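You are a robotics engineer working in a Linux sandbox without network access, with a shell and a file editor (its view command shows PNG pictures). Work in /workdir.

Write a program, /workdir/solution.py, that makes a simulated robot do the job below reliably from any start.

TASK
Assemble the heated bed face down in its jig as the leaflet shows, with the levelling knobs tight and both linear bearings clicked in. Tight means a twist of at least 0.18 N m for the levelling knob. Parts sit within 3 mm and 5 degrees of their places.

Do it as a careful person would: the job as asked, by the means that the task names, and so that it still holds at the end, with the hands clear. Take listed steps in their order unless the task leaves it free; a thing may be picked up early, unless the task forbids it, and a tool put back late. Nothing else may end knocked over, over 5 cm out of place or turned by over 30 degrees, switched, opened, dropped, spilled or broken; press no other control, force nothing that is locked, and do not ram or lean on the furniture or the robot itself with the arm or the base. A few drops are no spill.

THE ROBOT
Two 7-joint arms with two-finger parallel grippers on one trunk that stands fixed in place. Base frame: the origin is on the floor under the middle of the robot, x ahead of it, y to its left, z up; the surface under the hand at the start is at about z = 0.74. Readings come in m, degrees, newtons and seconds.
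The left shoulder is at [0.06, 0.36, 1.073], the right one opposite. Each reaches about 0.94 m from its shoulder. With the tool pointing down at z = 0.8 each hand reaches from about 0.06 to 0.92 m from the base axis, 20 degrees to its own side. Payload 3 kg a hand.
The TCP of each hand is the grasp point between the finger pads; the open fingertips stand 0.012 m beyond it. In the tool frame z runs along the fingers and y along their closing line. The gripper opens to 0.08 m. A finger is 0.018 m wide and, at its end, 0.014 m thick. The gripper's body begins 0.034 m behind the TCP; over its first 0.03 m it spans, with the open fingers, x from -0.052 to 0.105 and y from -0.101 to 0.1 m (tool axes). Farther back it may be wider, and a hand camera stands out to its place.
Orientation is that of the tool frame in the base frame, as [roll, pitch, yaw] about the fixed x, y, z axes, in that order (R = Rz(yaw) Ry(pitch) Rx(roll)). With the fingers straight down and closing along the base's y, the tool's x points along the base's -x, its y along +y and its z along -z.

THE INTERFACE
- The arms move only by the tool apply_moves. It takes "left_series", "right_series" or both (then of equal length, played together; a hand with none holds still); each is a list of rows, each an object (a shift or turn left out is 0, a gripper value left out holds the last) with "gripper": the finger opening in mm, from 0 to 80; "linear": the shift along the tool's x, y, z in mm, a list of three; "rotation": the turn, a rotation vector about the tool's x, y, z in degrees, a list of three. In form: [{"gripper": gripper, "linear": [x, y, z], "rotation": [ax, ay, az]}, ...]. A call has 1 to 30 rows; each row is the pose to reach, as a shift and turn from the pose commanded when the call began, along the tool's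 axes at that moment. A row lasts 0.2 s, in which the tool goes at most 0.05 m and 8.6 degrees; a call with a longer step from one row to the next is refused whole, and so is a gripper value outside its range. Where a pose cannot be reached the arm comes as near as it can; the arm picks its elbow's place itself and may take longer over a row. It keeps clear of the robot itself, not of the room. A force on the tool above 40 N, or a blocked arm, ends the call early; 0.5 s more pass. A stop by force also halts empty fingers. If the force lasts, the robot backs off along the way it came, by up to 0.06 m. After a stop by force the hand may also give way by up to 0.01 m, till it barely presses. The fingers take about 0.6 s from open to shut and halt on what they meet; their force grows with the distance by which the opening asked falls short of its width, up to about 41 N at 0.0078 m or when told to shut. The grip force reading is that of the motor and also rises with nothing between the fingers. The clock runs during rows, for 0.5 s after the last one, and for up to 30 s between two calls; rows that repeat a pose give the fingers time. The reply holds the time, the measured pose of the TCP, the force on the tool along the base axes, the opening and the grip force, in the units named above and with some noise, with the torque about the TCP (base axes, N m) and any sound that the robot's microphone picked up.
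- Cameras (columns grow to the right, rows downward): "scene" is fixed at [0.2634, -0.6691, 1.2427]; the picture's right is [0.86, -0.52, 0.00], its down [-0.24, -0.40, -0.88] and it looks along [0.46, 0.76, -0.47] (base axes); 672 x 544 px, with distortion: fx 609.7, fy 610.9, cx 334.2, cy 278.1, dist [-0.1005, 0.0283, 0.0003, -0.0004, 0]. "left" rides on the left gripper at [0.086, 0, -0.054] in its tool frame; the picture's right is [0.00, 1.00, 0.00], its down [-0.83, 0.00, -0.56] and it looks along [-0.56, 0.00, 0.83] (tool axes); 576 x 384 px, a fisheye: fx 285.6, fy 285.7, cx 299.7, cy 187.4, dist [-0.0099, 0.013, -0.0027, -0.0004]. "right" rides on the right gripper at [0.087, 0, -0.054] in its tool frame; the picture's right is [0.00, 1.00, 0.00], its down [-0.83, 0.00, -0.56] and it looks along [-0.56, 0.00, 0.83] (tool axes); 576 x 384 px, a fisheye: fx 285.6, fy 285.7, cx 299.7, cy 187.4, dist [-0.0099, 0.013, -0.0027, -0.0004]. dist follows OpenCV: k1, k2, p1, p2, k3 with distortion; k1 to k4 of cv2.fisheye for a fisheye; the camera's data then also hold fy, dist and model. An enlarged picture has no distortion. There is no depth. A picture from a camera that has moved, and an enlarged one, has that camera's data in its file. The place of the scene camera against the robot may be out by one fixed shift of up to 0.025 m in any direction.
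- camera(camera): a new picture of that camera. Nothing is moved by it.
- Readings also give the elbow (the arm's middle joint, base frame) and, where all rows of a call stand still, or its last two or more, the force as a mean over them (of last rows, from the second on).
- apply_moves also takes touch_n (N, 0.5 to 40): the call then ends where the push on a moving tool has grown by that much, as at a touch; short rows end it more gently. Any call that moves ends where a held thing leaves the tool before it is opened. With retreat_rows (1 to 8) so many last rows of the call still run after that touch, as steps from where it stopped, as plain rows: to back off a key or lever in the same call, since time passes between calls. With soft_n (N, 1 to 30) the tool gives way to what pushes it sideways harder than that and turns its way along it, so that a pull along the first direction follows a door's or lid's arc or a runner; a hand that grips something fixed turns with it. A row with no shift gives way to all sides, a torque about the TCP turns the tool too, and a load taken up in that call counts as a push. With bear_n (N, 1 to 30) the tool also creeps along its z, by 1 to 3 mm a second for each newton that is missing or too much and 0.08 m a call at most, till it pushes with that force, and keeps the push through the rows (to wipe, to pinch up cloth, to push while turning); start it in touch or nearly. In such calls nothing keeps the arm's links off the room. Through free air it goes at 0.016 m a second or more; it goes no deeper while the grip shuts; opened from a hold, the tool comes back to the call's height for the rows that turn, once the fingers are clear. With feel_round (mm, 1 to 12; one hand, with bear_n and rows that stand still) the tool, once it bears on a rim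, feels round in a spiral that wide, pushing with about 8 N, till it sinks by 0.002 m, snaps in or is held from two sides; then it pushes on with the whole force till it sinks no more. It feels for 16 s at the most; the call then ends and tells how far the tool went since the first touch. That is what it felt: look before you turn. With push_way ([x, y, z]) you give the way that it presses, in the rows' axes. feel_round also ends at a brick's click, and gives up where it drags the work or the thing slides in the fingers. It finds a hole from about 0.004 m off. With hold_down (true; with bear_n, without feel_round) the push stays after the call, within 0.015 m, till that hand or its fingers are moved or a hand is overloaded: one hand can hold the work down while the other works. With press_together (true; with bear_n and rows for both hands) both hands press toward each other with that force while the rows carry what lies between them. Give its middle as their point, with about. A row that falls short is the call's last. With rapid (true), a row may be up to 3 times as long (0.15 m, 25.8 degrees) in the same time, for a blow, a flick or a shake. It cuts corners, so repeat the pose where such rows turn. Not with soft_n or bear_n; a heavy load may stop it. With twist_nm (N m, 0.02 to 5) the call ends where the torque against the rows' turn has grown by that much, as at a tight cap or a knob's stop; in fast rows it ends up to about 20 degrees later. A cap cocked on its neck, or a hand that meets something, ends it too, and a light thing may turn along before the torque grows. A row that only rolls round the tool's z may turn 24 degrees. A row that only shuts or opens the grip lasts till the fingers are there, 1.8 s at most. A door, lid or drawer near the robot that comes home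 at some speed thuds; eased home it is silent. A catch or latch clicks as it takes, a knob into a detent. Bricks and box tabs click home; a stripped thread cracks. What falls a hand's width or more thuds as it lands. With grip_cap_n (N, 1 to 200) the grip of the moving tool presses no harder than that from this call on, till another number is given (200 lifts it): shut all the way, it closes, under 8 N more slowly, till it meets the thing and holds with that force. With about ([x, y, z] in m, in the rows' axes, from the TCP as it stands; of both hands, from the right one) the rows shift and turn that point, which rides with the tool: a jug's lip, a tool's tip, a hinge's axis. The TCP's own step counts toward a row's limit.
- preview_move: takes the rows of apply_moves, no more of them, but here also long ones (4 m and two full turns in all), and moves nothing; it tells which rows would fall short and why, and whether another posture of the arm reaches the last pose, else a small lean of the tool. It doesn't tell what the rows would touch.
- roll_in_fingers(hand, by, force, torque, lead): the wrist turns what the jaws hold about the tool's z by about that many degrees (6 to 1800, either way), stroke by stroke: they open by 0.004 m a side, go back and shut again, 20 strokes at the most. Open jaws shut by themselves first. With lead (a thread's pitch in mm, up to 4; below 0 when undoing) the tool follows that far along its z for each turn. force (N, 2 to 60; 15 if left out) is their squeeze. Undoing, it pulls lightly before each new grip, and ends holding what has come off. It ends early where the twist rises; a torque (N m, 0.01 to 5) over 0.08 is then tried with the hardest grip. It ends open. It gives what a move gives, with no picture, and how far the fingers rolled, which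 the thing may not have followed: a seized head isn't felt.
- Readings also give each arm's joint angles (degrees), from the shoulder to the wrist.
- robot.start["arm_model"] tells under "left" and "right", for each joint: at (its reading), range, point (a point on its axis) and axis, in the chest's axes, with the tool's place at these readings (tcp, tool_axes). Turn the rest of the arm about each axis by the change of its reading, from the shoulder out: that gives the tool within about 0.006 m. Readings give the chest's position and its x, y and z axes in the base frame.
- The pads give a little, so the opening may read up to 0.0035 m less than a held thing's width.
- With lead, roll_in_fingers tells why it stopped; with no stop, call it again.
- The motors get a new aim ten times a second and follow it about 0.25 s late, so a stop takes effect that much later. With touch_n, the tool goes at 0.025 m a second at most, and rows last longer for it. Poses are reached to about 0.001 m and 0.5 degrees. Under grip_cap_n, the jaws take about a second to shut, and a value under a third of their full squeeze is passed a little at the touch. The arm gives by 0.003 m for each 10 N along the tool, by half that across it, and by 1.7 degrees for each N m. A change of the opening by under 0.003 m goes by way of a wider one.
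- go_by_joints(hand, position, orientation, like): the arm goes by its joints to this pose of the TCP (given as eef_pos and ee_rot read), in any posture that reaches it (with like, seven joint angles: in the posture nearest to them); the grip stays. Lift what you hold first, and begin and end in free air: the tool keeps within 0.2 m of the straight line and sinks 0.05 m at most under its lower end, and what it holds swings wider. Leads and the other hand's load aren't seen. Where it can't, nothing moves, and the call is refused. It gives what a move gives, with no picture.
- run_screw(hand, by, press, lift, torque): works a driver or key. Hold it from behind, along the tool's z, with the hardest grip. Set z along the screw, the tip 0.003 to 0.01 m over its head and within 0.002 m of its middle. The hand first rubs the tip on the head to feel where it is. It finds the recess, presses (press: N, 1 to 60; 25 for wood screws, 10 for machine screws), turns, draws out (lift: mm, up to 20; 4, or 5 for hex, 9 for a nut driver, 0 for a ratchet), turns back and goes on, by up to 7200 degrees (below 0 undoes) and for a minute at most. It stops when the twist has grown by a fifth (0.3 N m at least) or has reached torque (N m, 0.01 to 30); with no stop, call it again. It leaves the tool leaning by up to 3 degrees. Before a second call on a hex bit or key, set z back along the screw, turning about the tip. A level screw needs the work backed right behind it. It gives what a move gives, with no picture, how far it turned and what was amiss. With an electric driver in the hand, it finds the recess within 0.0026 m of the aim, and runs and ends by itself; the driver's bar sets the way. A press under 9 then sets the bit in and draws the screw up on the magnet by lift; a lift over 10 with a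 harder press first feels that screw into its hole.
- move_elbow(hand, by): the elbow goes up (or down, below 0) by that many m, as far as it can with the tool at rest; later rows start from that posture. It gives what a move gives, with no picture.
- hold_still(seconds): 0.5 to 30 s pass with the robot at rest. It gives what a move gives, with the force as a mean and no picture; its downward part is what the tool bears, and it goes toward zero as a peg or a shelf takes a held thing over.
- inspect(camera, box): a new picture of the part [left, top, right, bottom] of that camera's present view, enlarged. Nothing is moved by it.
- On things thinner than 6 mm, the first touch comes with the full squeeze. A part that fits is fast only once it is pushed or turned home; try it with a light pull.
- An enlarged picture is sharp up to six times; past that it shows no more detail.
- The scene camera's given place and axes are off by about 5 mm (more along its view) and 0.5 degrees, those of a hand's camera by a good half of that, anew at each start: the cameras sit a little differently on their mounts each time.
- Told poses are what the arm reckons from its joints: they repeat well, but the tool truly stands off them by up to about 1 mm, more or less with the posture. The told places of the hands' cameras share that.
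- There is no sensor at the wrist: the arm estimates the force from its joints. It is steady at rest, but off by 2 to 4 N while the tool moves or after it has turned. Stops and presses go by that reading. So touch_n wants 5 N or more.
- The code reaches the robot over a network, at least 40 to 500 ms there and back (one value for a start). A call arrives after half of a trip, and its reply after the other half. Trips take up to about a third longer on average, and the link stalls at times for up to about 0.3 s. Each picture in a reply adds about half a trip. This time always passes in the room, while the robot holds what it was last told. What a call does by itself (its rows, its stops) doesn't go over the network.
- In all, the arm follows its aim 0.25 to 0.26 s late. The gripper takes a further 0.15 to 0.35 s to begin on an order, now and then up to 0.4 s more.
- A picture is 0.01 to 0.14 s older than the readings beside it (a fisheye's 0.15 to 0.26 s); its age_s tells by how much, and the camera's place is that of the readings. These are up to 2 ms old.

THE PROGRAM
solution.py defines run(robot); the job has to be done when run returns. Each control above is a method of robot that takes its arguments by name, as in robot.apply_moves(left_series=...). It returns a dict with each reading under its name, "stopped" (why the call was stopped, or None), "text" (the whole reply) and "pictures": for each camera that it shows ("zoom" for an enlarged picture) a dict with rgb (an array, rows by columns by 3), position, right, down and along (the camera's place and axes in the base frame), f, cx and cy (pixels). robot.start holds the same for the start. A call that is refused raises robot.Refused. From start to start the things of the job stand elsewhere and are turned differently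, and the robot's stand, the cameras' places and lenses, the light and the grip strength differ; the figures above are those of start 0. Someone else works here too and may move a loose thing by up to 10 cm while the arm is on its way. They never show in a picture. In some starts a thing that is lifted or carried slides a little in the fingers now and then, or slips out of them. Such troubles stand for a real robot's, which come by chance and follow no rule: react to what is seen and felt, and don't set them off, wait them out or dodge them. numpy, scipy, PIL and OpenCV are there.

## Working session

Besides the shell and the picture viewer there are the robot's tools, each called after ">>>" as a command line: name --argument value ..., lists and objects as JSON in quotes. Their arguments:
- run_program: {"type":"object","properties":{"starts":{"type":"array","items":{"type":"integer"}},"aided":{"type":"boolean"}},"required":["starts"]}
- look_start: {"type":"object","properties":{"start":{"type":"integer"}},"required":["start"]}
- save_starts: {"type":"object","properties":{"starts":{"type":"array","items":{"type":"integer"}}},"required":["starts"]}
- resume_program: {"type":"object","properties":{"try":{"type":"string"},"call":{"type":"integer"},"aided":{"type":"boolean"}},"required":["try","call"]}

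Start 0 reads:
clock: 0.0
left_eef_pos: [0.5251, 0.1758, 1.0475]
left_ee_rot: [180.0, 0.0, -179.9]
left_force: [0.0, 0.0, 0.0]
left_ft_torque: [0.0, 0.0, 0.0]
left_finger_gap: 0.0799
left_finger_force: 0.0
left_joint angles: [15.9, -6.5, 5.7, 129.8, 0.8, 56.7, 21.1]
left_elbow: [0.1018, 0.34, 1.3959]
right_eef_pos: [0.4759, -0.2128, 1.0805]
right_ee_rot: [180.0, 0.0, 180.0]
right_force: [0.0, 0.0, 0.0]
right_ft_torque: [0.0, 0.0, 0.0]
right_finger_gap: 0.0799
right_finger_force: 0.0
right_joint angles: [10.4, -19.0, 8.5, 137.4, 3.2, 61.5, 16.9]
right_elbow: [0.033, -0.353, 1.3982]
chest position: [0.0, -0.0001, 1.0729]
chest axes: [[1.0, 0.0004, 0.0], [-0.0004, 1.0, 0.0], [0.0, 0.0, 1.0]]
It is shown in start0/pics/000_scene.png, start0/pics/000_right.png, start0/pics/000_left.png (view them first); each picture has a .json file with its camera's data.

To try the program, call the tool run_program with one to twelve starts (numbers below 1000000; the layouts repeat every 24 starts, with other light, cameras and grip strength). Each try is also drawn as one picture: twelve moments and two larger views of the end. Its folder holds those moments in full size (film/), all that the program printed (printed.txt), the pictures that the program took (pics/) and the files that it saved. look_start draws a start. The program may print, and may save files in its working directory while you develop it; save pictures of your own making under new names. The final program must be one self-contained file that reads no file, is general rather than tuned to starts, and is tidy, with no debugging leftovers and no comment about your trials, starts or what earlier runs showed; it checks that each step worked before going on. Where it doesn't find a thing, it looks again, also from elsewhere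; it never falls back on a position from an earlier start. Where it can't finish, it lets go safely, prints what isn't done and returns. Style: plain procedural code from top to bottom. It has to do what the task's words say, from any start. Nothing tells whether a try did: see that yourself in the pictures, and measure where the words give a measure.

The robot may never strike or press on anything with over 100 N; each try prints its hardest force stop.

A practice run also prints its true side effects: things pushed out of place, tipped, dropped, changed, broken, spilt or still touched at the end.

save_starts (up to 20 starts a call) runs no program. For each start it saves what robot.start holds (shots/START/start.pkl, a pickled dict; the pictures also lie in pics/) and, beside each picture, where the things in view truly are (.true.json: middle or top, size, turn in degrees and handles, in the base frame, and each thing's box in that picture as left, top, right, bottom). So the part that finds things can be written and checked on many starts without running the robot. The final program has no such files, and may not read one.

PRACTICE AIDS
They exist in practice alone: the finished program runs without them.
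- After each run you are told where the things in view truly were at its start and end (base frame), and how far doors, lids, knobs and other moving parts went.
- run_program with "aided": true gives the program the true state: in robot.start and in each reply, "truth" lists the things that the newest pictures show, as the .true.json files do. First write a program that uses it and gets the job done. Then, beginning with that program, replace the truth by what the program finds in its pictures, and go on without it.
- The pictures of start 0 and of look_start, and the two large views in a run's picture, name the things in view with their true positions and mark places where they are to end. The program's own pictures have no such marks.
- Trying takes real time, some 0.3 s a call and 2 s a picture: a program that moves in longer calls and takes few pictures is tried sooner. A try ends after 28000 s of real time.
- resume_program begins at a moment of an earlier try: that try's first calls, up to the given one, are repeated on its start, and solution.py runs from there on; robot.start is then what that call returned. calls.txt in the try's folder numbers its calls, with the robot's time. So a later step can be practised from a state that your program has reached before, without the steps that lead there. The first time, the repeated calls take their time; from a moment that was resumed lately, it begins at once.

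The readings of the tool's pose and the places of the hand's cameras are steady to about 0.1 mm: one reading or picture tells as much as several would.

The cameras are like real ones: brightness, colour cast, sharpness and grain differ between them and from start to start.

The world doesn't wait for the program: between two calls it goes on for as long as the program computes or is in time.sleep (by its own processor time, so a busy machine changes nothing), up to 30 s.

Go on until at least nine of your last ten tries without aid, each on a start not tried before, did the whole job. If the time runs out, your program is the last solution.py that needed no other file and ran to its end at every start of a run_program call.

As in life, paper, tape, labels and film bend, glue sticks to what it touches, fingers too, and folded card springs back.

```bash
cd /workdir && ls -laR . | head -50 && for f in start0/pics/*.json; do echo $f; cat $f; echo; done; nproc; free -g; python3 -c "import cv2, numpy, scipy; print(cv2.__version__, numpy.__version__, scipy.__version__)"
```

```text
.:
total 16
drwxr-xr-x  4 agent agent 4096 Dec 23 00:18 .
drwxr-xr-x 22 root  root  4096 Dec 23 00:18 ..
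drwxr-xr-x  2 agent agent 4096 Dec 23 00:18 pics
drwxr-xr-x  3 agent agent 4096 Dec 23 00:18 start0

./pics:
total 8
drwxr-xr-x 2 agent agent 4096 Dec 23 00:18 .
drwxr-xr-x 4 agent agent 4096 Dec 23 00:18 ..

./start0:
total 12
drwxr-xr-x 3 agent agent 4096 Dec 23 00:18 .
drwxr-xr-x 4 agent agent 4096 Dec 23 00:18 ..
drwxr-xr-x 2 agent agent 4096 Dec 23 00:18 pics

./start0/pics:
total 1164
drwxr-xr-x 2 agent agent   4096 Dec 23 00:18 .
drwxr-xr-x 3 agent agent   4096 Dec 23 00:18 ..
-rw-r--r-- 1 agent agent    269 Jan  1  1970 000_left.json
-rw-r--r-- 1 agent agent 346890 Jan  1  1970 000_left.png
-rw-r--r-- 1 agent agent    273 Jan  1  1970 000_right.json
-rw-r--r-- 1 agent agent 290730 Jan  1  1970 000_right.png
-rw-r--r-- 1 agent agent    277 Jan  1  1970 000_scene.json
-rw-r--r-- 1 agent agent 529309 Jan  1  1970 000_scene.png
start0/pics/000_left.json
{"position": [0.4399, 0.1754, 1.1017], "right": [0.0, 1.0, 0.0006], "down": [0.8274, -0.0003, 0.5616], "along": [0.5616, 0.0004, -0.8274], "f": 285.6, "cx": 299.7, "cy": 187.4, "fy": 285.7, "dist": [-0.0099, 0.013, -0.0027, -0.0004], "model": "fisheye", "age_s": 0.181}
start0/pics/000_right.json
{"position": [0.3893, -0.2124, 1.1343], "right": [-0.0001, 1.0, 0.001], "down": [0.8271, -0.0005, 0.5621], "along": [0.5621, 0.0008, -0.8271], "f": 285.6, "cx": 299.7, "cy": 187.4, "fy": 285.7, "dist": [-0.0099, 0.013, -0.0027, -0.0004], "model": "fisheye", "age_s": 0.244}
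start0/pics/000_scene.json
{"position": [0.2634, -0.6691, 1.2427], "right": [0.8555, -0.5178, 0.0], "down": [-0.2427, -0.401, -0.8834], "along": [0.4574, 0.7557, -0.4687], "f": 609.7, "cx": 334.2, "cy": 278.1, "fy": 610.9, "dist": [-0.1005, 0.0283, 0.0003, -0.0004, 0], "model": "radial", "age_s": 0.121}
2
               total        used        free      shared  buff/cache   available
Mem:               3           0           3           0           0           3
Swap:              0           0           0
4.12.0 2.3.5 1.16.1
```

View /workdir/start0/pics/000_scene.png

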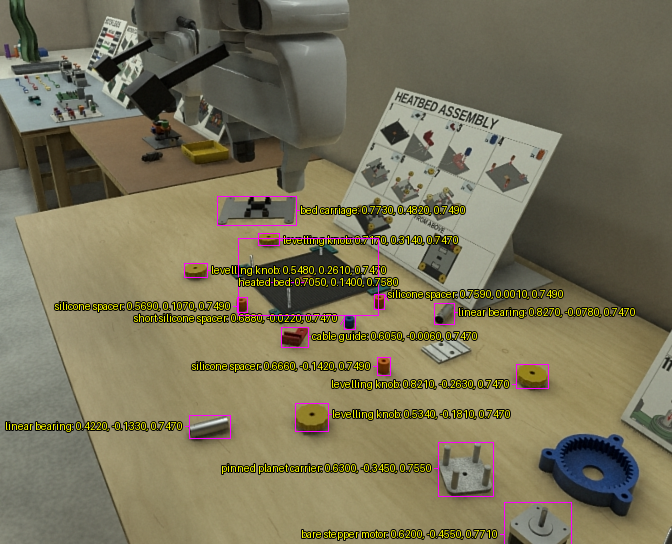

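View /workdir/start0/pics/000_right.png

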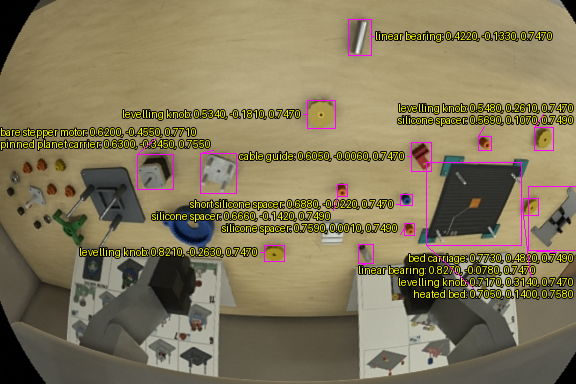

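View /workdir/start0/pics/000_left.png

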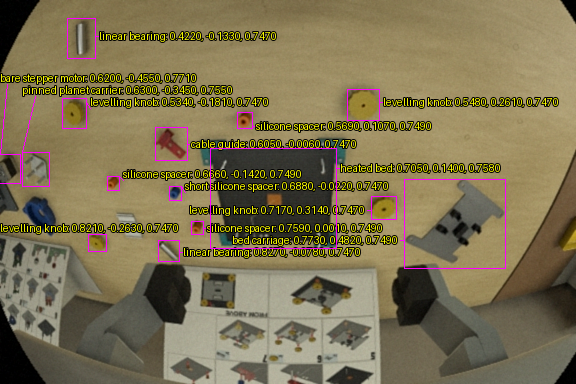

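```bash
cd /workdir && cat > solution.py <<'EOF'
import numpy as np
from PIL import Image
def run(robot):
    s = robot.start
    print({k:(v if k not in('pictures',) else list(v)) for k,v in s.items()})
    for i,(cam,box) in enumerate([("scene",[330,80,570,300]),("scene",[370,85,470,175]),("scene",[440,110,550,200]),("scene",[345,145,460,240]),("scene",[400,170,510,280]),("scene",[230,225,400,345]),("scene",[205,175,315,255]),("scene",[410,290,490,375]),("left",[190,120,360,260]),("left",[395,170,515,280]),("left",[140,110,210,210])]):
        r = robot.inspect(camera=cam, box=box)
        p = r['pictures']['zoom']
        print(r['text'], {k:v for k,v in p.items() if k!='rgb'}, p['rgb'].shape)
EOF
```

```text
(no output)
```

>>> run_program --starts '[0]' --aided true

```text
start 0: the program ran to its end; ended at 4 s after 11 calls; force stops 0; side effects: none; picture: runs/001_start0/film.png
truly, at the start (base frame, m): cable guide middle [0.605, -0.006, 0.747], turned 43.0 degrees; short silicone spacer middle [0.688, -0.022, 0.747], turned -110.0 degrees; silicone spacer middle [0.569, 0.107, 0.749], turned -81.0 degrees; silicone spacer middle [0.759, 0.001, 0.749], turned 66.0 degrees; silicone spacer middle [0.666, -0.142, 0.749], turned 145.0 degrees; bed carriage middle [0.773, 0.482, 0.749], turned 150.0 degrees; linear bearing middle [0.827, -0.078, 0.747], turned -152.0 degrees; linear bearing middle [0.422, -0.133, 0.747], turned 171.0 degrees; levelling knob middle [0.717, 0.314, 0.747], turned -54.0 degrees; levelling knob middle [0.821, -0.263, 0.747], turned -138.0 degrees; levelling knob middle [0.534, -0.181, 0.747], turned -20.0 degrees; levelling knob middle [0.548, 0.261, 0.747], turned -138.0 degrees; heated bed middle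 [0.705, 0.14, 0.758], turned -90.0 degrees; pinned planet carrier middle [0.63, -0.345, 0.755], turned -70.0 degrees; bare stepper motor middle [0.62, -0.455, 0.771], turned -86.0 degrees
truly, at the end (base frame, m): cable guide middle [0.605, -0.006, 0.747], turned 43.0 degrees; short silicone spacer middle [0.688, -0.022, 0.747], turned -110.0 degrees; silicone spacer middle [0.569, 0.107, 0.749], turned -81.0 degrees; silicone spacer middle [0.759, 0.001, 0.749], turned 66.0 degrees; silicone spacer middle [0.666, -0.142, 0.749], turned 145.0 degrees; bed carriage middle [0.773, 0.482, 0.749], turned 150.0 degrees; linear bearing middle [0.827, -0.078, 0.747], turned -152.0 degrees; linear bearing middle [0.422, -0.133, 0.747], turned 171.0 degrees; levelling knob middle [0.717, 0.314, 0.747], turned -54.0 degrees; levelling knob middle [0.821, -0.263, 0.747], turned -138.0 degrees; levelling knob middle [0.534, -0.181, 0.747], turned -20.0 degrees; levelling knob middle [0.548, 0.261, 0.747], turned -138.0 degrees; heated bed middle [0.705, 0.14, 0.758], turned -90.0 degrees; pinned planet carrier middle [0.63, -0.345, 0.755], turned -70.0 degrees; bare stepper motor middle [0.62, -0.455, 0.771], turned -86.0 degrees
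0.4687]), 'f': 3568.4, 'cx': -620.1, 'cy': 1002.5, 'age_s': 0.066} (544, 672, 3)
5.66 times; it has an f, cx and cy of its own {'position': array([ 0.2634, -0.6691,  1.2427]), 'right': array([ 0.8555, -0.5178,  0.    ]), 'down': array([-0.2427, -0.401 , -0.8834]), 'along': array([ 0.4574,  0.7557, -0.4687]), 'f': 3453.5, 'cx': -54.3, 'cy': 759.4, 'age_s': 0.074} (544, 672, 3)
4.90 times; it has an f, cx and cy of its own {'position': array([ 0.2634, -0.6691,  1.2427]), 'right': array([ 0.8555, -0.5178,  0.    ]), 'down': array([-0.2427, -0.401 , -0.8834]), 'along': array([ 0.4574,  0.7557, -0.4687]), 'f': 2986.1, 'cx': -261.1, 'cy': 534.6, 'age_s': 0.109} (544, 672, 3)
3.94 times; it has an f, cx and cy of its own {'position': array([ 0.2634, -0.6691,  1.2427]), 'right': array([ 0.8555, -0.5178,  0.    ]), 'down': array([-0.2427, -0.401 , -0.8834]), 'along': array([ 0.4574,  0.7557, -0.4687]), 'f': 2401.5, 'cx': 412.1, 'cy': 244.7, 'age_s': 0.107} (544, 672, 3)
6.06 times; it has an f, cx and cy of its own {'position': array([ 0.2634, -0.6691,  1.2427]), 'right': array([ 0.8555, -0.5178,  0.    ]), 'down': array([-0.2427, -0.401 , -0.8834]), 'along': array([ 0.4574,  0.7557, -0.4687]), 'f': 3694.4, 'cx': 788.5, 'cy': 655.8, 'age_s': 0.095} (544, 672, 3)
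6.35 times; it has an f, cx and cy of its own {'position': array([ 0.2634, -0.6691,  1.2427]), 'right': array([ 0.8555, -0.5178,  0.    ]), 'down': array([-0.2427, -0.401 , -0.8834]), 'along': array([ 0.4574,  0.7557, -0.4687]), 'f': 3868.7, 'cx': -404.0, 'cy': -75.3, 'age_s': 0.12} (544, 672, 3)
3.18 times; it has an f, cx and cy of its own {'position': array([0.44  , 0.1752, 1.1017]), 'right': array([0.e+00, 1.e+00, 6.e-04]), 'down': array([ 8.274e-01, -3.000e-04,  5.616e-01]), 'along': array([ 5.616e-01,  4.000e-04, -8.274e-01]), 'f': 908.8, 'cx': 376.4, 'cy': 278.3, 'age_s': 0.171} (576, 576, 3)
3.15 times; it has an f, cx and cy of its own {'position': array([0.44  , 0.1752, 1.1017]), 'right': array([0.e+00, 1.e+00, 6.e-04]), 'down': array([ 8.274e-01, -3.000e-04,  5.616e-01]), 'along': array([ 5.616e-01,  4.000e-04, -8.274e-01]), 'f': 898.5, 'cx': -312.5, 'cy': 131.2, 'age_s': 0.172} (576, 576, 3)
5.02 times; it has an f, cx and cy of its own {'position': array([0.44  , 0.1752, 1.1017]), 'right': array([0.e+00, 1.e+00, 6.e-04]), 'down': array([ 8.274e-01, -3.000e-04,  5.615e-01]), 'along': array([ 5.615e-01,  4.000e-04, -8.274e-01]), 'f': 1432.5, 'cx': 983.9, 'cy': 448.2, 'age_s': 0.17} (576, 576, 3)
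```

>>> save_starts --starts '[0,1,2,3,4,5,6,7,8,9,10,11]'

```text
shots/0: start.pkl, pics/000_scene.true.json, pics/000_right.true.json, pics/000_left.true.json
shots/1: start.pkl, pics/000_scene.true.json, pics/000_right.true.json, pics/000_left.true.json
shots/2: start.pkl, pics/000_scene.true.json, pics/000_right.true.json, pics/000_left.true.json
shots/3: start.pkl, pics/000_scene.true.json, pics/000_right.true.json, pics/000_left.true.json
shots/4: start.pkl, pics/000_scene.true.json, pics/000_right.true.json, pics/000_left.true.json
shots/5: start.pkl, pics/000_scene.true.json, pics/000_right.true.json, pics/000_left.true.json
shots/6: start.pkl, pics/000_scene.true.json, pics/000_right.true.json, pics/000_left.true.json
shots/7: start.pkl, pics/000_scene.true.json, pics/000_right.true.json, pics/000_left.true.json
shots/8: start.pkl, pics/000_scene.true.json, pics/000_right.true.json, pics/000_left.true.json
shots/9: start.pkl, pics/000_scene.true.json, pics/000_right.true.json, pics/000_left.true.json
shots/10: start.pkl, pics/000_scene.true.json, pics/000_right.true.json, pics/000_left.true.json
shots/11: start.pkl, pics/000_scene.true.json, pics/000_right.true.json, pics/000_left.true.json
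```

```bash
cd /workdir && ls -R runs/001_start0 | head -80; head -c 9000 runs/001_start0/printed.txt; echo; cat shots/0/pics/000_scene.true.json
```

```text
runs/001_start0:
calls.txt
film
film.png
pics
printed.txt
solution.py

runs/001_start0/film:
00_0s.png
01_0s.png
02_0s.png
03_0s.png
04_0s.png
05_0s.png
06_4s.png
07_4s.png
08_4s.png
09_4s.png
10_4s.png
11_4s.png

runs/001_start0/pics:
000_left.json
000_left.png
000_right.json
000_right.png
000_scene.json
000_scene.png
001_zoom.json
001_zoom.png
002_zoom.json
002_zoom.png
003_zoom.json
003_zoom.png
004_zoom.json
004_zoom.png
005_zoom.json
005_zoom.png
006_zoom.json
006_zoom.png
007_zoom.json
007_zoom.png
008_zoom.json
008_zoom.png
009_zoom.json
009_zoom.png
010_zoom.json
010_zoom.png
011_zoom.json
011_zoom.png
{'stopped': None, 'text': 'clock: 0.0\nleft_eef_pos: [0.5251, 0.1758, 1.0475]\nleft_ee_rot: [180.0, 0.0, -179.9]\nleft_force: [0.0, 0.0, 0.0]\nleft_ft_torque: [0.0, 0.0, 0.0]\nleft_finger_gap: 0.0799\nleft_finger_force: 0.0\nleft_joint angles: [15.9, -6.5, 5.7, 129.8, 0.8, 56.7, 21.1]\nleft_elbow: [0.1018, 0.34, 1.3959]\nright_eef_pos: [0.4759, -0.2128, 1.0805]\nright_ee_rot: [180.0, 0.0, 180.0]\nright_force: [0.0, 0.0, 0.0]\nright_ft_torque: [0.0, 0.0, 0.0]\nright_finger_gap: 0.0799\nright_finger_force: 0.0\nright_joint angles: [10.4, -19.0, 8.5, 137.4, 3.2, 61.5, 16.9]\nright_elbow: [0.033, -0.353, 1.3982]\nchest position: [0.0, -0.0001, 1.0729]\nchest axes: [[1.0, 0.0004, 0.0], [-0.0004, 1.0, 0.0], [0.0, 0.0, 1.0]]', 'clock': 0.0, 'left_eef_pos': [0.5251, 0.1758, 1.0475], 'left_ee_rot': [180.0, 0.0, -179.9], 'left_force': [0.0, 0.0, 0.0], 'left_ft_torque': [0.0, 0.0, 0.0], 'left_finger_gap': 0.0799, 'left_finger_force': 0.0, 'left_joint angles': [15.9, -6.5, 5.7, 129.8, 0.8, 56.7, 21.1], 'left_elbow': [0.1018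, 0.34, 1.3959], 'right_eef_pos': [0.4759, -0.2128, 1.0805], 'right_ee_rot': [180.0, 0.0, 180.0], 'right_force': [0.0, 0.0, 0.0], 'right_ft_torque': [0.0, 0.0, 0.0], 'right_finger_gap': 0.0799, 'right_finger_force': 0.0, 'right_joint angles': [10.4, -19.0, 8.5, 137.4, 3.2, 61.5, 16.9], 'right_elbow': [0.033, -0.353, 1.3982], 'chest position': [0.0, -0.0001, 1.0729], 'chest axes': [[1.0, 0.0004, 0.0], [-0.0004, 1.0, 0.0], [0.0, 0.0, 1.0]], 'truth': [{'name': 'cable guide', 'centre': [0.605, -0.006, 0.747], 'size': [0.046, 0.027, 0.014], 'yaw': 43.0, 'tilt': 0, 'foot_top_z': [0.74, 0.754]}, {'name': 'short silicone spacer', 'centre': [0.688, -0.022, 0.747], 'size': [0.016, 0.016, 0.015], 'yaw': -110.0, 'tilt': 0, 'foot_top_z': [0.74, 0.755]}, {'name': 'silicone spacer', 'centre': [0.569, 0.107, 0.749], 'size': [0.016, 0.016, 0.018], 'yaw': -81.0, 'tilt': 0, 'foot_top_z': [0.74, 0.758]}, {'name': 'silicone spacer', 'centre': [0.759, 0.001, 0.749], 'size': [0.016, 0.016, 0.018], 'yaw': 66.0, 'tilt': 0, 'foot_top_z': [0.74, 0.758]}, {'name': 'silicone spacer', 'centre': [0.666, -0.142, 0.749], 'size': [0.016, 0.016, 0.018], 'yaw': 145.0, 'tilt': 0, 'foot_top_z': [0.74, 0.758]}, {'name': 'bed carriage', 'centre': [0.773, 0.482, 0.749], 'size': [0.16, 0.16, 0.019], 'yaw': 150.0, 'tilt': 0, 'foot_top_z': [0.74, 0.759]}, {'name': 'linear bearing', 'centre': [0.827, -0.078, 0.747], 'size': [0.045, 0.015, 0.015], 'yaw': -152.0, 'tilt': 0, 'foot_top_z': [0.74, 0.755]}, {'name': 'linear bearing', 'centre': [0.422, -0.133, 0.747], 'size': [0.045, 0.015, 0.015], 'yaw': 171.0, 'tilt': 0, 'foot_top_z': [0.74, 0.755]}, {'name': 'levelling knob', 'centre': [0.717, 0.314, 0.747], 'size': [0.04, 0.04, 0.013], 'yaw': -54.0, 'tilt': 0, 'foot_top_z': [0.74, 0.753]}, {'name': 'levelling knob', 'centre':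 [0.821, -0.263, 0.747], 'size': [0.04, 0.04, 0.013], 'yaw': -138.0, 'tilt': 0, 'foot_top_z': [0.74, 0.753]}, {'name': 'levelling knob', 'centre': [0.534, -0.181, 0.747], 'size': [0.04, 0.04, 0.013], 'yaw': -20.0, 'tilt': 0, 'foot_top_z': [0.74, 0.753]}, {'name': 'levelling knob', 'centre': [0.548, 0.261, 0.747], 'size': [0.04, 0.04, 0.013], 'yaw': -138.0, 'tilt': 0, 'foot_top_z': [0.74, 0.753]}, {'name': 'heated bed', 'centre': [0.705, 0.14, 0.758], 'size': [0.18, 0.18, 0.037], 'yaw': -90.0, 'tilt': 0, 'foot_top_z': [0.74, 0.777]}, {'name': 'pinned planet carrier', 'centre': [0.63, -0.345, 0.755], 'size': [0.063, 0.063, 0.031], 'yaw': -70.0, 'tilt': 0, 'foot_top_z': [0.74, 0.771]}, {'name': 'bare stepper motor', 'centre': [0.62, -0.455, 0.771], 'size': [0.042, 0.042, 0.062], 'yaw': -86.0, 'tilt': 0, 'foot_top_z': [0.74, 0.802]}], 'pictures': ['scene', 'right', 'left'], 'arm_model': {'left': {'at': [15.85, -6.53, 5.66, 129.78, 0.77, 56.73, 21.08], 'range': [[-164.0, 164.0], [-99.0, 99.0], [-164.0, 164.0], [6.0, 174.0], [-164.0, 164.0], [-33.0, 179.0], [-209.0, 119.0]], 'point': [[0.06, 0.36, 0.0], [0.06, 0.36, 0.0], [0.0254, 0.3698, 0.3139], [0.1016, 0.3397, 0.3233], [0.4431, 0.2071, 0.1816], [0.4431, 0.2071, 0.1816], [0.5252, 0.1755, 0.0745]], 'axis': [[0.0, 0.0, -1.0], [0.2732, 0.962, 0.0], [0.1095, -0.0311, -0.9935], [0.3661, 0.9305, 0.0112], [-0.7802, 0.3003, 0.5487], [0.3592, 0.9333, -0.0001], [0.0002, 0.0, 1.0]], 'slides': [False, False, False, False, False, False, False], 'tcp': [0.5252, 0.1755, -0.0255], 'tool_axes': [[-1.0, -0.0005, 0.0002], [-0.0005, 1.0, 0.0], [-0.0002, 0.0, -1.0]]}, 'right': {'at': [10.36, -19.0, 8.51, 137.36, 3.16, 61.46, 16.87], 'range': [[-164.0, 164.0], [-99.0, 99.0], [-164.0, 164.0], [6.0, 174.0], [-164.0, 164.0], [-33.0, 179.0], [-209.0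, 119.0]], 'point': [[0.06, -0.36, 0.0], [0.06, -0.36, 0.0], [-0.0412, -0.3785, 0.2988], [0.0325, -0.3526, 0.3253], [0.3916, -0.2387, 0.2144], [0.3916, -0.2387, 0.2144], [0.4759, -0.2131, 0.1075]], 'axis': [[0.0, 0.0, 1.0], [-0.1798, 0.9837, 0.0], [-0.3203, -0.0586, 0.9455], [-0.3155, 0.9477, -0.0482], [0.8407, 0.2556, -0.4773], [-0.2907, 0.9568, 0.0002], [0.0004, 0.0004, -1.0]], 'slides': [False, False, False, False, False, False, False], 'tcp': [0.4759, -0.2131, 0.0075], 'tool_axes': [[-1.0, -0.0005, -0.0004], [-0.0005, 1.0, 0.0004], [0.0004, 0.0004, -1.0]]}}}
2.42 times; it has an f, cx and cy of its own {'position': array([ 0.2634, -0.6691,  1.2427]), 'right': array([ 0.8555, -0.5178,  0.    ]), 'down': array([-0.2427, -0.401 , -0.8834]), 'along': array([ 0.4574,  0.7557, -0.4687]), 'f': 1473.7, 'cx': 48.5, 'cy': 490.3, 'age_s': 0.08} (544, 672, 3)
5.89 times; it has an f, cx and cy of its own {'position': array([ 0.2634, -0.6691,  1.2427]), 'right': array([ 0.8555, -0.5178,  0.    ]), 'down': array([-0.2427, -0.401 , -0.8834]), 'along': array([ 0.4574,  0.7557, -0.4687]), 'f': 3588.3, 'cx': -175.8, 'cy': 1151.6, 'age_s': 0.068} (544, 672, 3)
5.85 times; it has an f, cx and cy of its own {'position': array([ 0.2634, -0.6691,  1.2427]), 'right': array([ 0.8555, -0.5178,  0.    ]), 'down': array([-0.2427, -0.401 , -0.8834]), 'along': array([ 0.4574,  0.7557, -0.4687]), 'f': 3568.4, 'cx': -620.1, 'cy': 1002.5, 'age_s': 0.066} (544, 672, 3)
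5.66 times; it has an f, cx and cy of its own {'position': array([ 0.2634, -0.6691,  1.2427]), 'right': array([ 0.8555, -0.5178,  0.    ]), 'down': array([-0.2427, -0.401 , -0.8834]), 'along': array([ 0.4574,  0.7557, -0.4687]), 'f': 3453.5, 'cx': -54.3, 'cy': 759.4, 'age_s': 0.074} (544, 672, 3)
4.90 times; it has an f, cx and cy of its own {'position': array([ 0.2634, -0.6691,  1.2427]), 'right': array([ 0.8555, -0.5178,  0.    ]), 'down': array([-0.2427, -0.401 , -0.8834]), 'along': array([ 0.4574,  0.7557, -0.4687]), 'f': 2986.1, 'cx': -261.1, 'cy': 534.6, 'age_s': 0.109} (544, 672, 3)
3.94 times; it has an f, cx and cy of its own {'position': array([ 0.2634, -0.6691,  1.2427]), 'right': array([ 0.8555, -0.5178,  0.    ]), 'down': array([-0.2427, -0.401 , -0.8834]), 'along': array([ 0.4574,  0.7557, -0.4687]), 'f': 2401.5, 'cx': 412.1, 'cy': 244.7, 'age_s': 0.107} (544, 672, 3)
6.06 times; it has an f, cx and cy of its own {'position': array([ 0.2634, -0.6691,  1.2427]), 'right': array([ 0.8555, -0.5178,  0.    ]), 'down': array([-0.2427, -0.401 , -0.8834]), 'along': array([ 0.4574,  0.7557, -0.4687]), 'f': 3694.4, 'cx': 788.5, 'cy': 655.8, 'age_s': 0.095} (544, 672, 3)
6.35 times; it has an f, cx and cy of its own {'position': array([ 0.2634, -0.6691,  1.2427]), 'right': array([ 0.8555, -0.5178,  0.    ]), 'down': array([-0.2427, -0.401 , -0.8834]), 'along': array([ 0.4574,  0.7557, -0.4687]), 'f': 3868.7, 'cx': -404.0, 'cy': -75.3, 'age_s': 0.12} (544, 672, 3)
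3.18 times; it has an f, cx and cy of its own {'position': array([0.44  , 0.1752, 1.1017]), 'right': array([0.e+00, 1.e+00, 6.e-04]), 'down': array([ 8.274e-01, -3.000e-04,  5.616e-01]), 'along': array([ 5.616e-01,  4.000e-04, -8.274e-01]), 'f': 908.8, 'cx': 376.4, 'cy': 278.3, 'age_s': 0.171} (576, 576, 3)
3.15 times; it has an f, cx and cy of its own {'position': array([0.44  , 0.1752, 1.1017]), 'right': array([0.e+00, 1.e+00, 6.e-04]), 'down': array([ 8.274e-01, -3.000e-04,  5.616e-01]), 'along': array([ 5.616e-01,  4.000e-04, -8.274e-01]), 'f': 898.5, 'cx': -312.5, 'cy': 131.2, 'age_s': 0.172} (576, 576, 3)
5.02 times; it has an f, cx and cy of its own {'position': array([0.44  , 0.1752, 1.1017]), 'right': array([0.e+00, 1.e+00, 6.e-04]), 'down': array([ 8.274e-01, -3.000e-04,  5.615e-01]), 'along': array([ 5.615e-01,  4.000e-04, -8.274e-01]), 'f': 1432.5, 'cx': 983.9, 'cy': 448.2, 'age_s': 0.17} (576, 576, 3)

{"time_s": 0.0, "things": [{"name": "cable guide", "centre": [0.605, -0.006, 0.747], "size": [0.046, 0.027, 0.014], "yaw": 43.0, "tilt": 0, "foot_top_z": [0.74, 0.754], "box": [281, 327, 308, 347]}, {"name": "short silicone spacer", "centre": [0.688, -0.022, 0.747], "size": [0.016, 0.016, 0.015], "yaw": -110.0, "tilt": 0, "foot_top_z": [0.74, 0.755], "box": [344, 315, 355, 329]}, {"name": "silicone spacer", "centre": [0.569, 0.107, 0.749], "size": [0.016, 0.016, 0.018], "yaw": -81.0, "tilt": 0, "foot_top_z": [0.74, 0.758], "box": [237, 297, 247, 312]}, {"name": "silicone spacer", "centre": [0.759, 0.001, 0.749], "size": [0.016, 0.016, 0.018], "yaw": 66.0, "tilt": 0, "foot_top_z": [0.74, 0.758], "box": [374, 294, 384, 309]}, {"name": "silicone spacer", "centre": [0.666, -0.142, 0.749], "size": [0.016, 0.016, 0.018], "yaw": 145.0, "tilt": 0, "foot_top_z": [0.74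, 0.758], "box": [377, 357, 390, 375]}, {"name": "bed carriage", "centre": [0.773, 0.482, 0.749], "size": [0.16, 0.16, 0.019], "yaw": 150.0, "tilt": 0, "foot_top_z": [0.74, 0.759], "box": [217, 196, 296, 225]}, {"name": "linear bearing", "centre": [0.827, -0.078, 0.747], "size": [0.045, 0.015, 0.015], "yaw": -152.0, "tilt": 0, "foot_top_z": [0.74, 0.755], "box": [434, 303, 454, 324]}, {"name": "linear bearing", "centre": [0.422, -0.133, 0.747], "size": [0.045, 0.015, 0.015], "yaw": 171.0, "tilt": 0, "foot_top_z": [0.74, 0.755], "box": [189, 415, 230, 438]}, {"name": "levelling knob", "centre": [0.717, 0.314, 0.747], "size": [0.04, 0.04, 0.013], "yaw": -54.0, "tilt": 0, "foot_top_z": [0.74, 0.753], "box": [258, 233, 279, 245]}, {"name": "levelling knob", "centre": [0.821, -0.263, 0.747], "size": [0.04, 0.04, 0.013], "yaw": -138.0, "tilt": 0, "foot_top_z": [0.74, 0.753], "box": [516, 364, 548, 388]}, {"name": "levelling knob", "centre": [0.534, -0.181, 0.747], "size": [0.04, 0.04, 0.013], "yaw": -20.0, "tilt": 0, "foot_top_z": [0.74, 0.753], "box": [295, 403, 328, 431]}, {"name": "levelling knob", "centre": [0.548, 0.261, 0.747], "size": [0.04, 0.04, 0.013], "yaw": -138.0, "tilt": 0, "foot_top_z": [0.74, 0.753], "box": [184, 263, 207, 277]}, {"name": "heated bed", "centre": [0.705, 0.14, 0.758], "size": [0.18, 0.18, 0.037], "yaw": -90.0, "tilt": 0, "foot_top_z": [0.74, 0.777], "box": [238, 238, 378, 315]}, {"name": "pinned planet carrier", "centre": [0.63, -0.345, 0.755], "size": [0.063, 0.063, 0.031], "yaw": -70.0, "tilt": 0, "foot_top_z": [0.74, 0.771], "box": [438, 442, 493, 496]}, {"name": "bare stepper motor", "centre": [0.62, -0.455, 0.771], "size": [0.042, 0.042, 0.062], "yaw": -86.0, "tilt": 0, "foot_top_z": [0.74, 0.802], "box": [504, 502, 571, 562]}]}
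```

View /workdir/runs/001_start0/film.png

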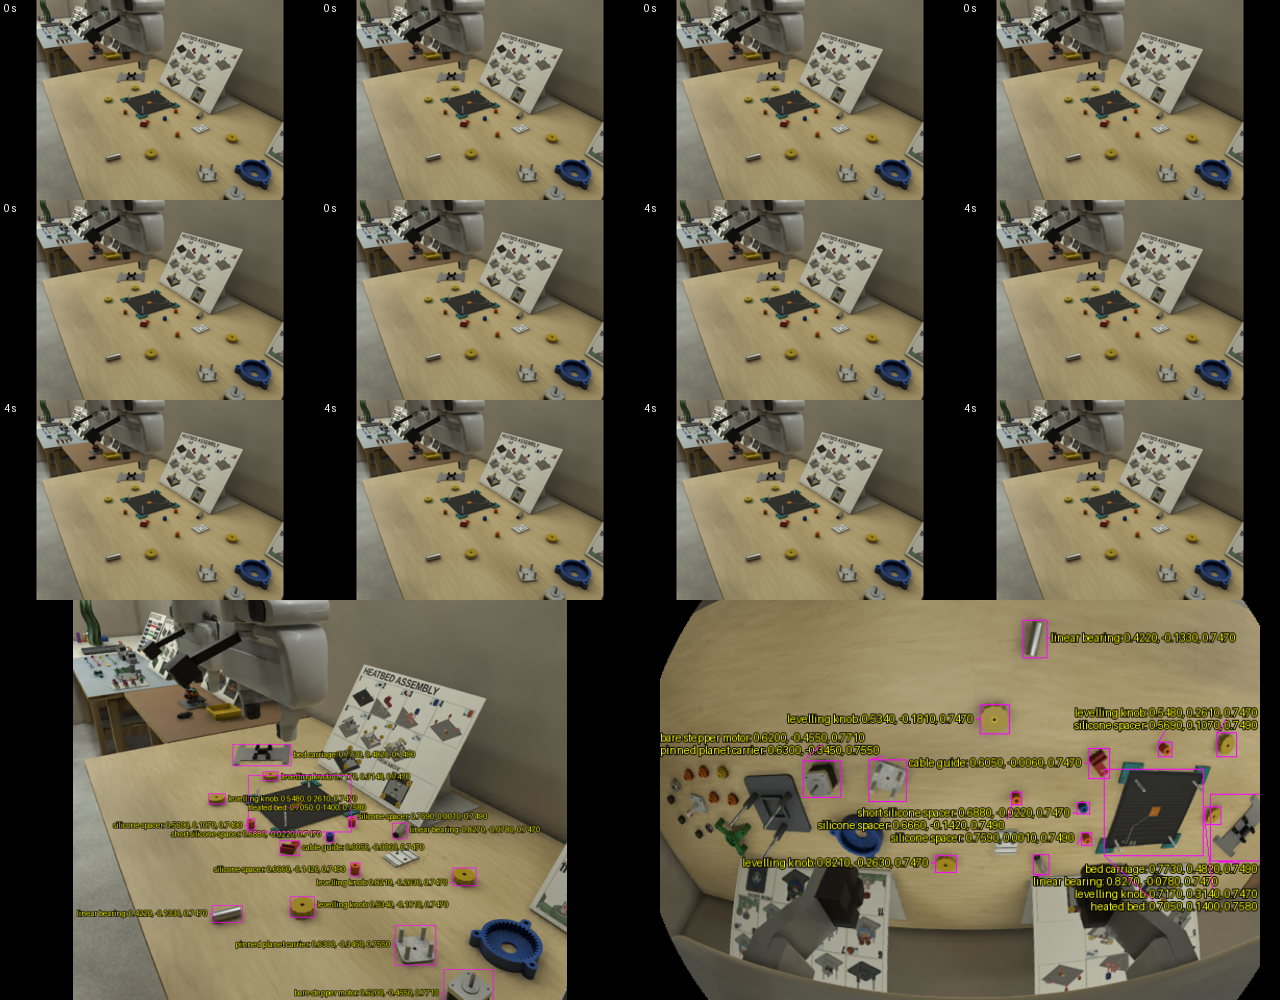

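```bash
cd /workdir && mkdir -p tmp && cat > mont.py <<'EOF'
import sys
from PIL import Image, ImageDraw
def mont(files,out,cols=2,w=None,label=True):
    ims=[Image.open(f).convert('RGB') for f in files]
    if w: ims=[i.resize((w,int(i.height*w/i.width)),Image.LANCZOS) for i in ims]
    W=max(i.width for i in ims);H=max(i.height for i in ims)
    rows=(len(ims)+cols-1)//cols
    M=Image.new('RGB',(W*cols,H*rows))
    for k,i in enumerate(ims):
        M.paste(i,((k%cols)*W,(k//cols)*H))
        if label: ImageDraw.Draw(M).text(((k%cols)*W+2,(k//cols)*H+2),files[k][-34:],fill=(255,255,0))
    M.save(out)
if __name__=='__main__':
    mont(sys.argv[4:],sys.argv[1],int(sys.argv[2]),int(sys.argv[3]) or None)
EOF
P=runs/001_start0/pics; python3 mont.py tmp/a.png 2 0 $P/002_zoom.png $P/003_zoom.png $P/004_zoom.png $P/005_zoom.png; python3 mont.py tmp/b.png 3 560 $P/00[6789]_zoom.png $P/01[01]_zoom.png
```

```text
(no output)
```

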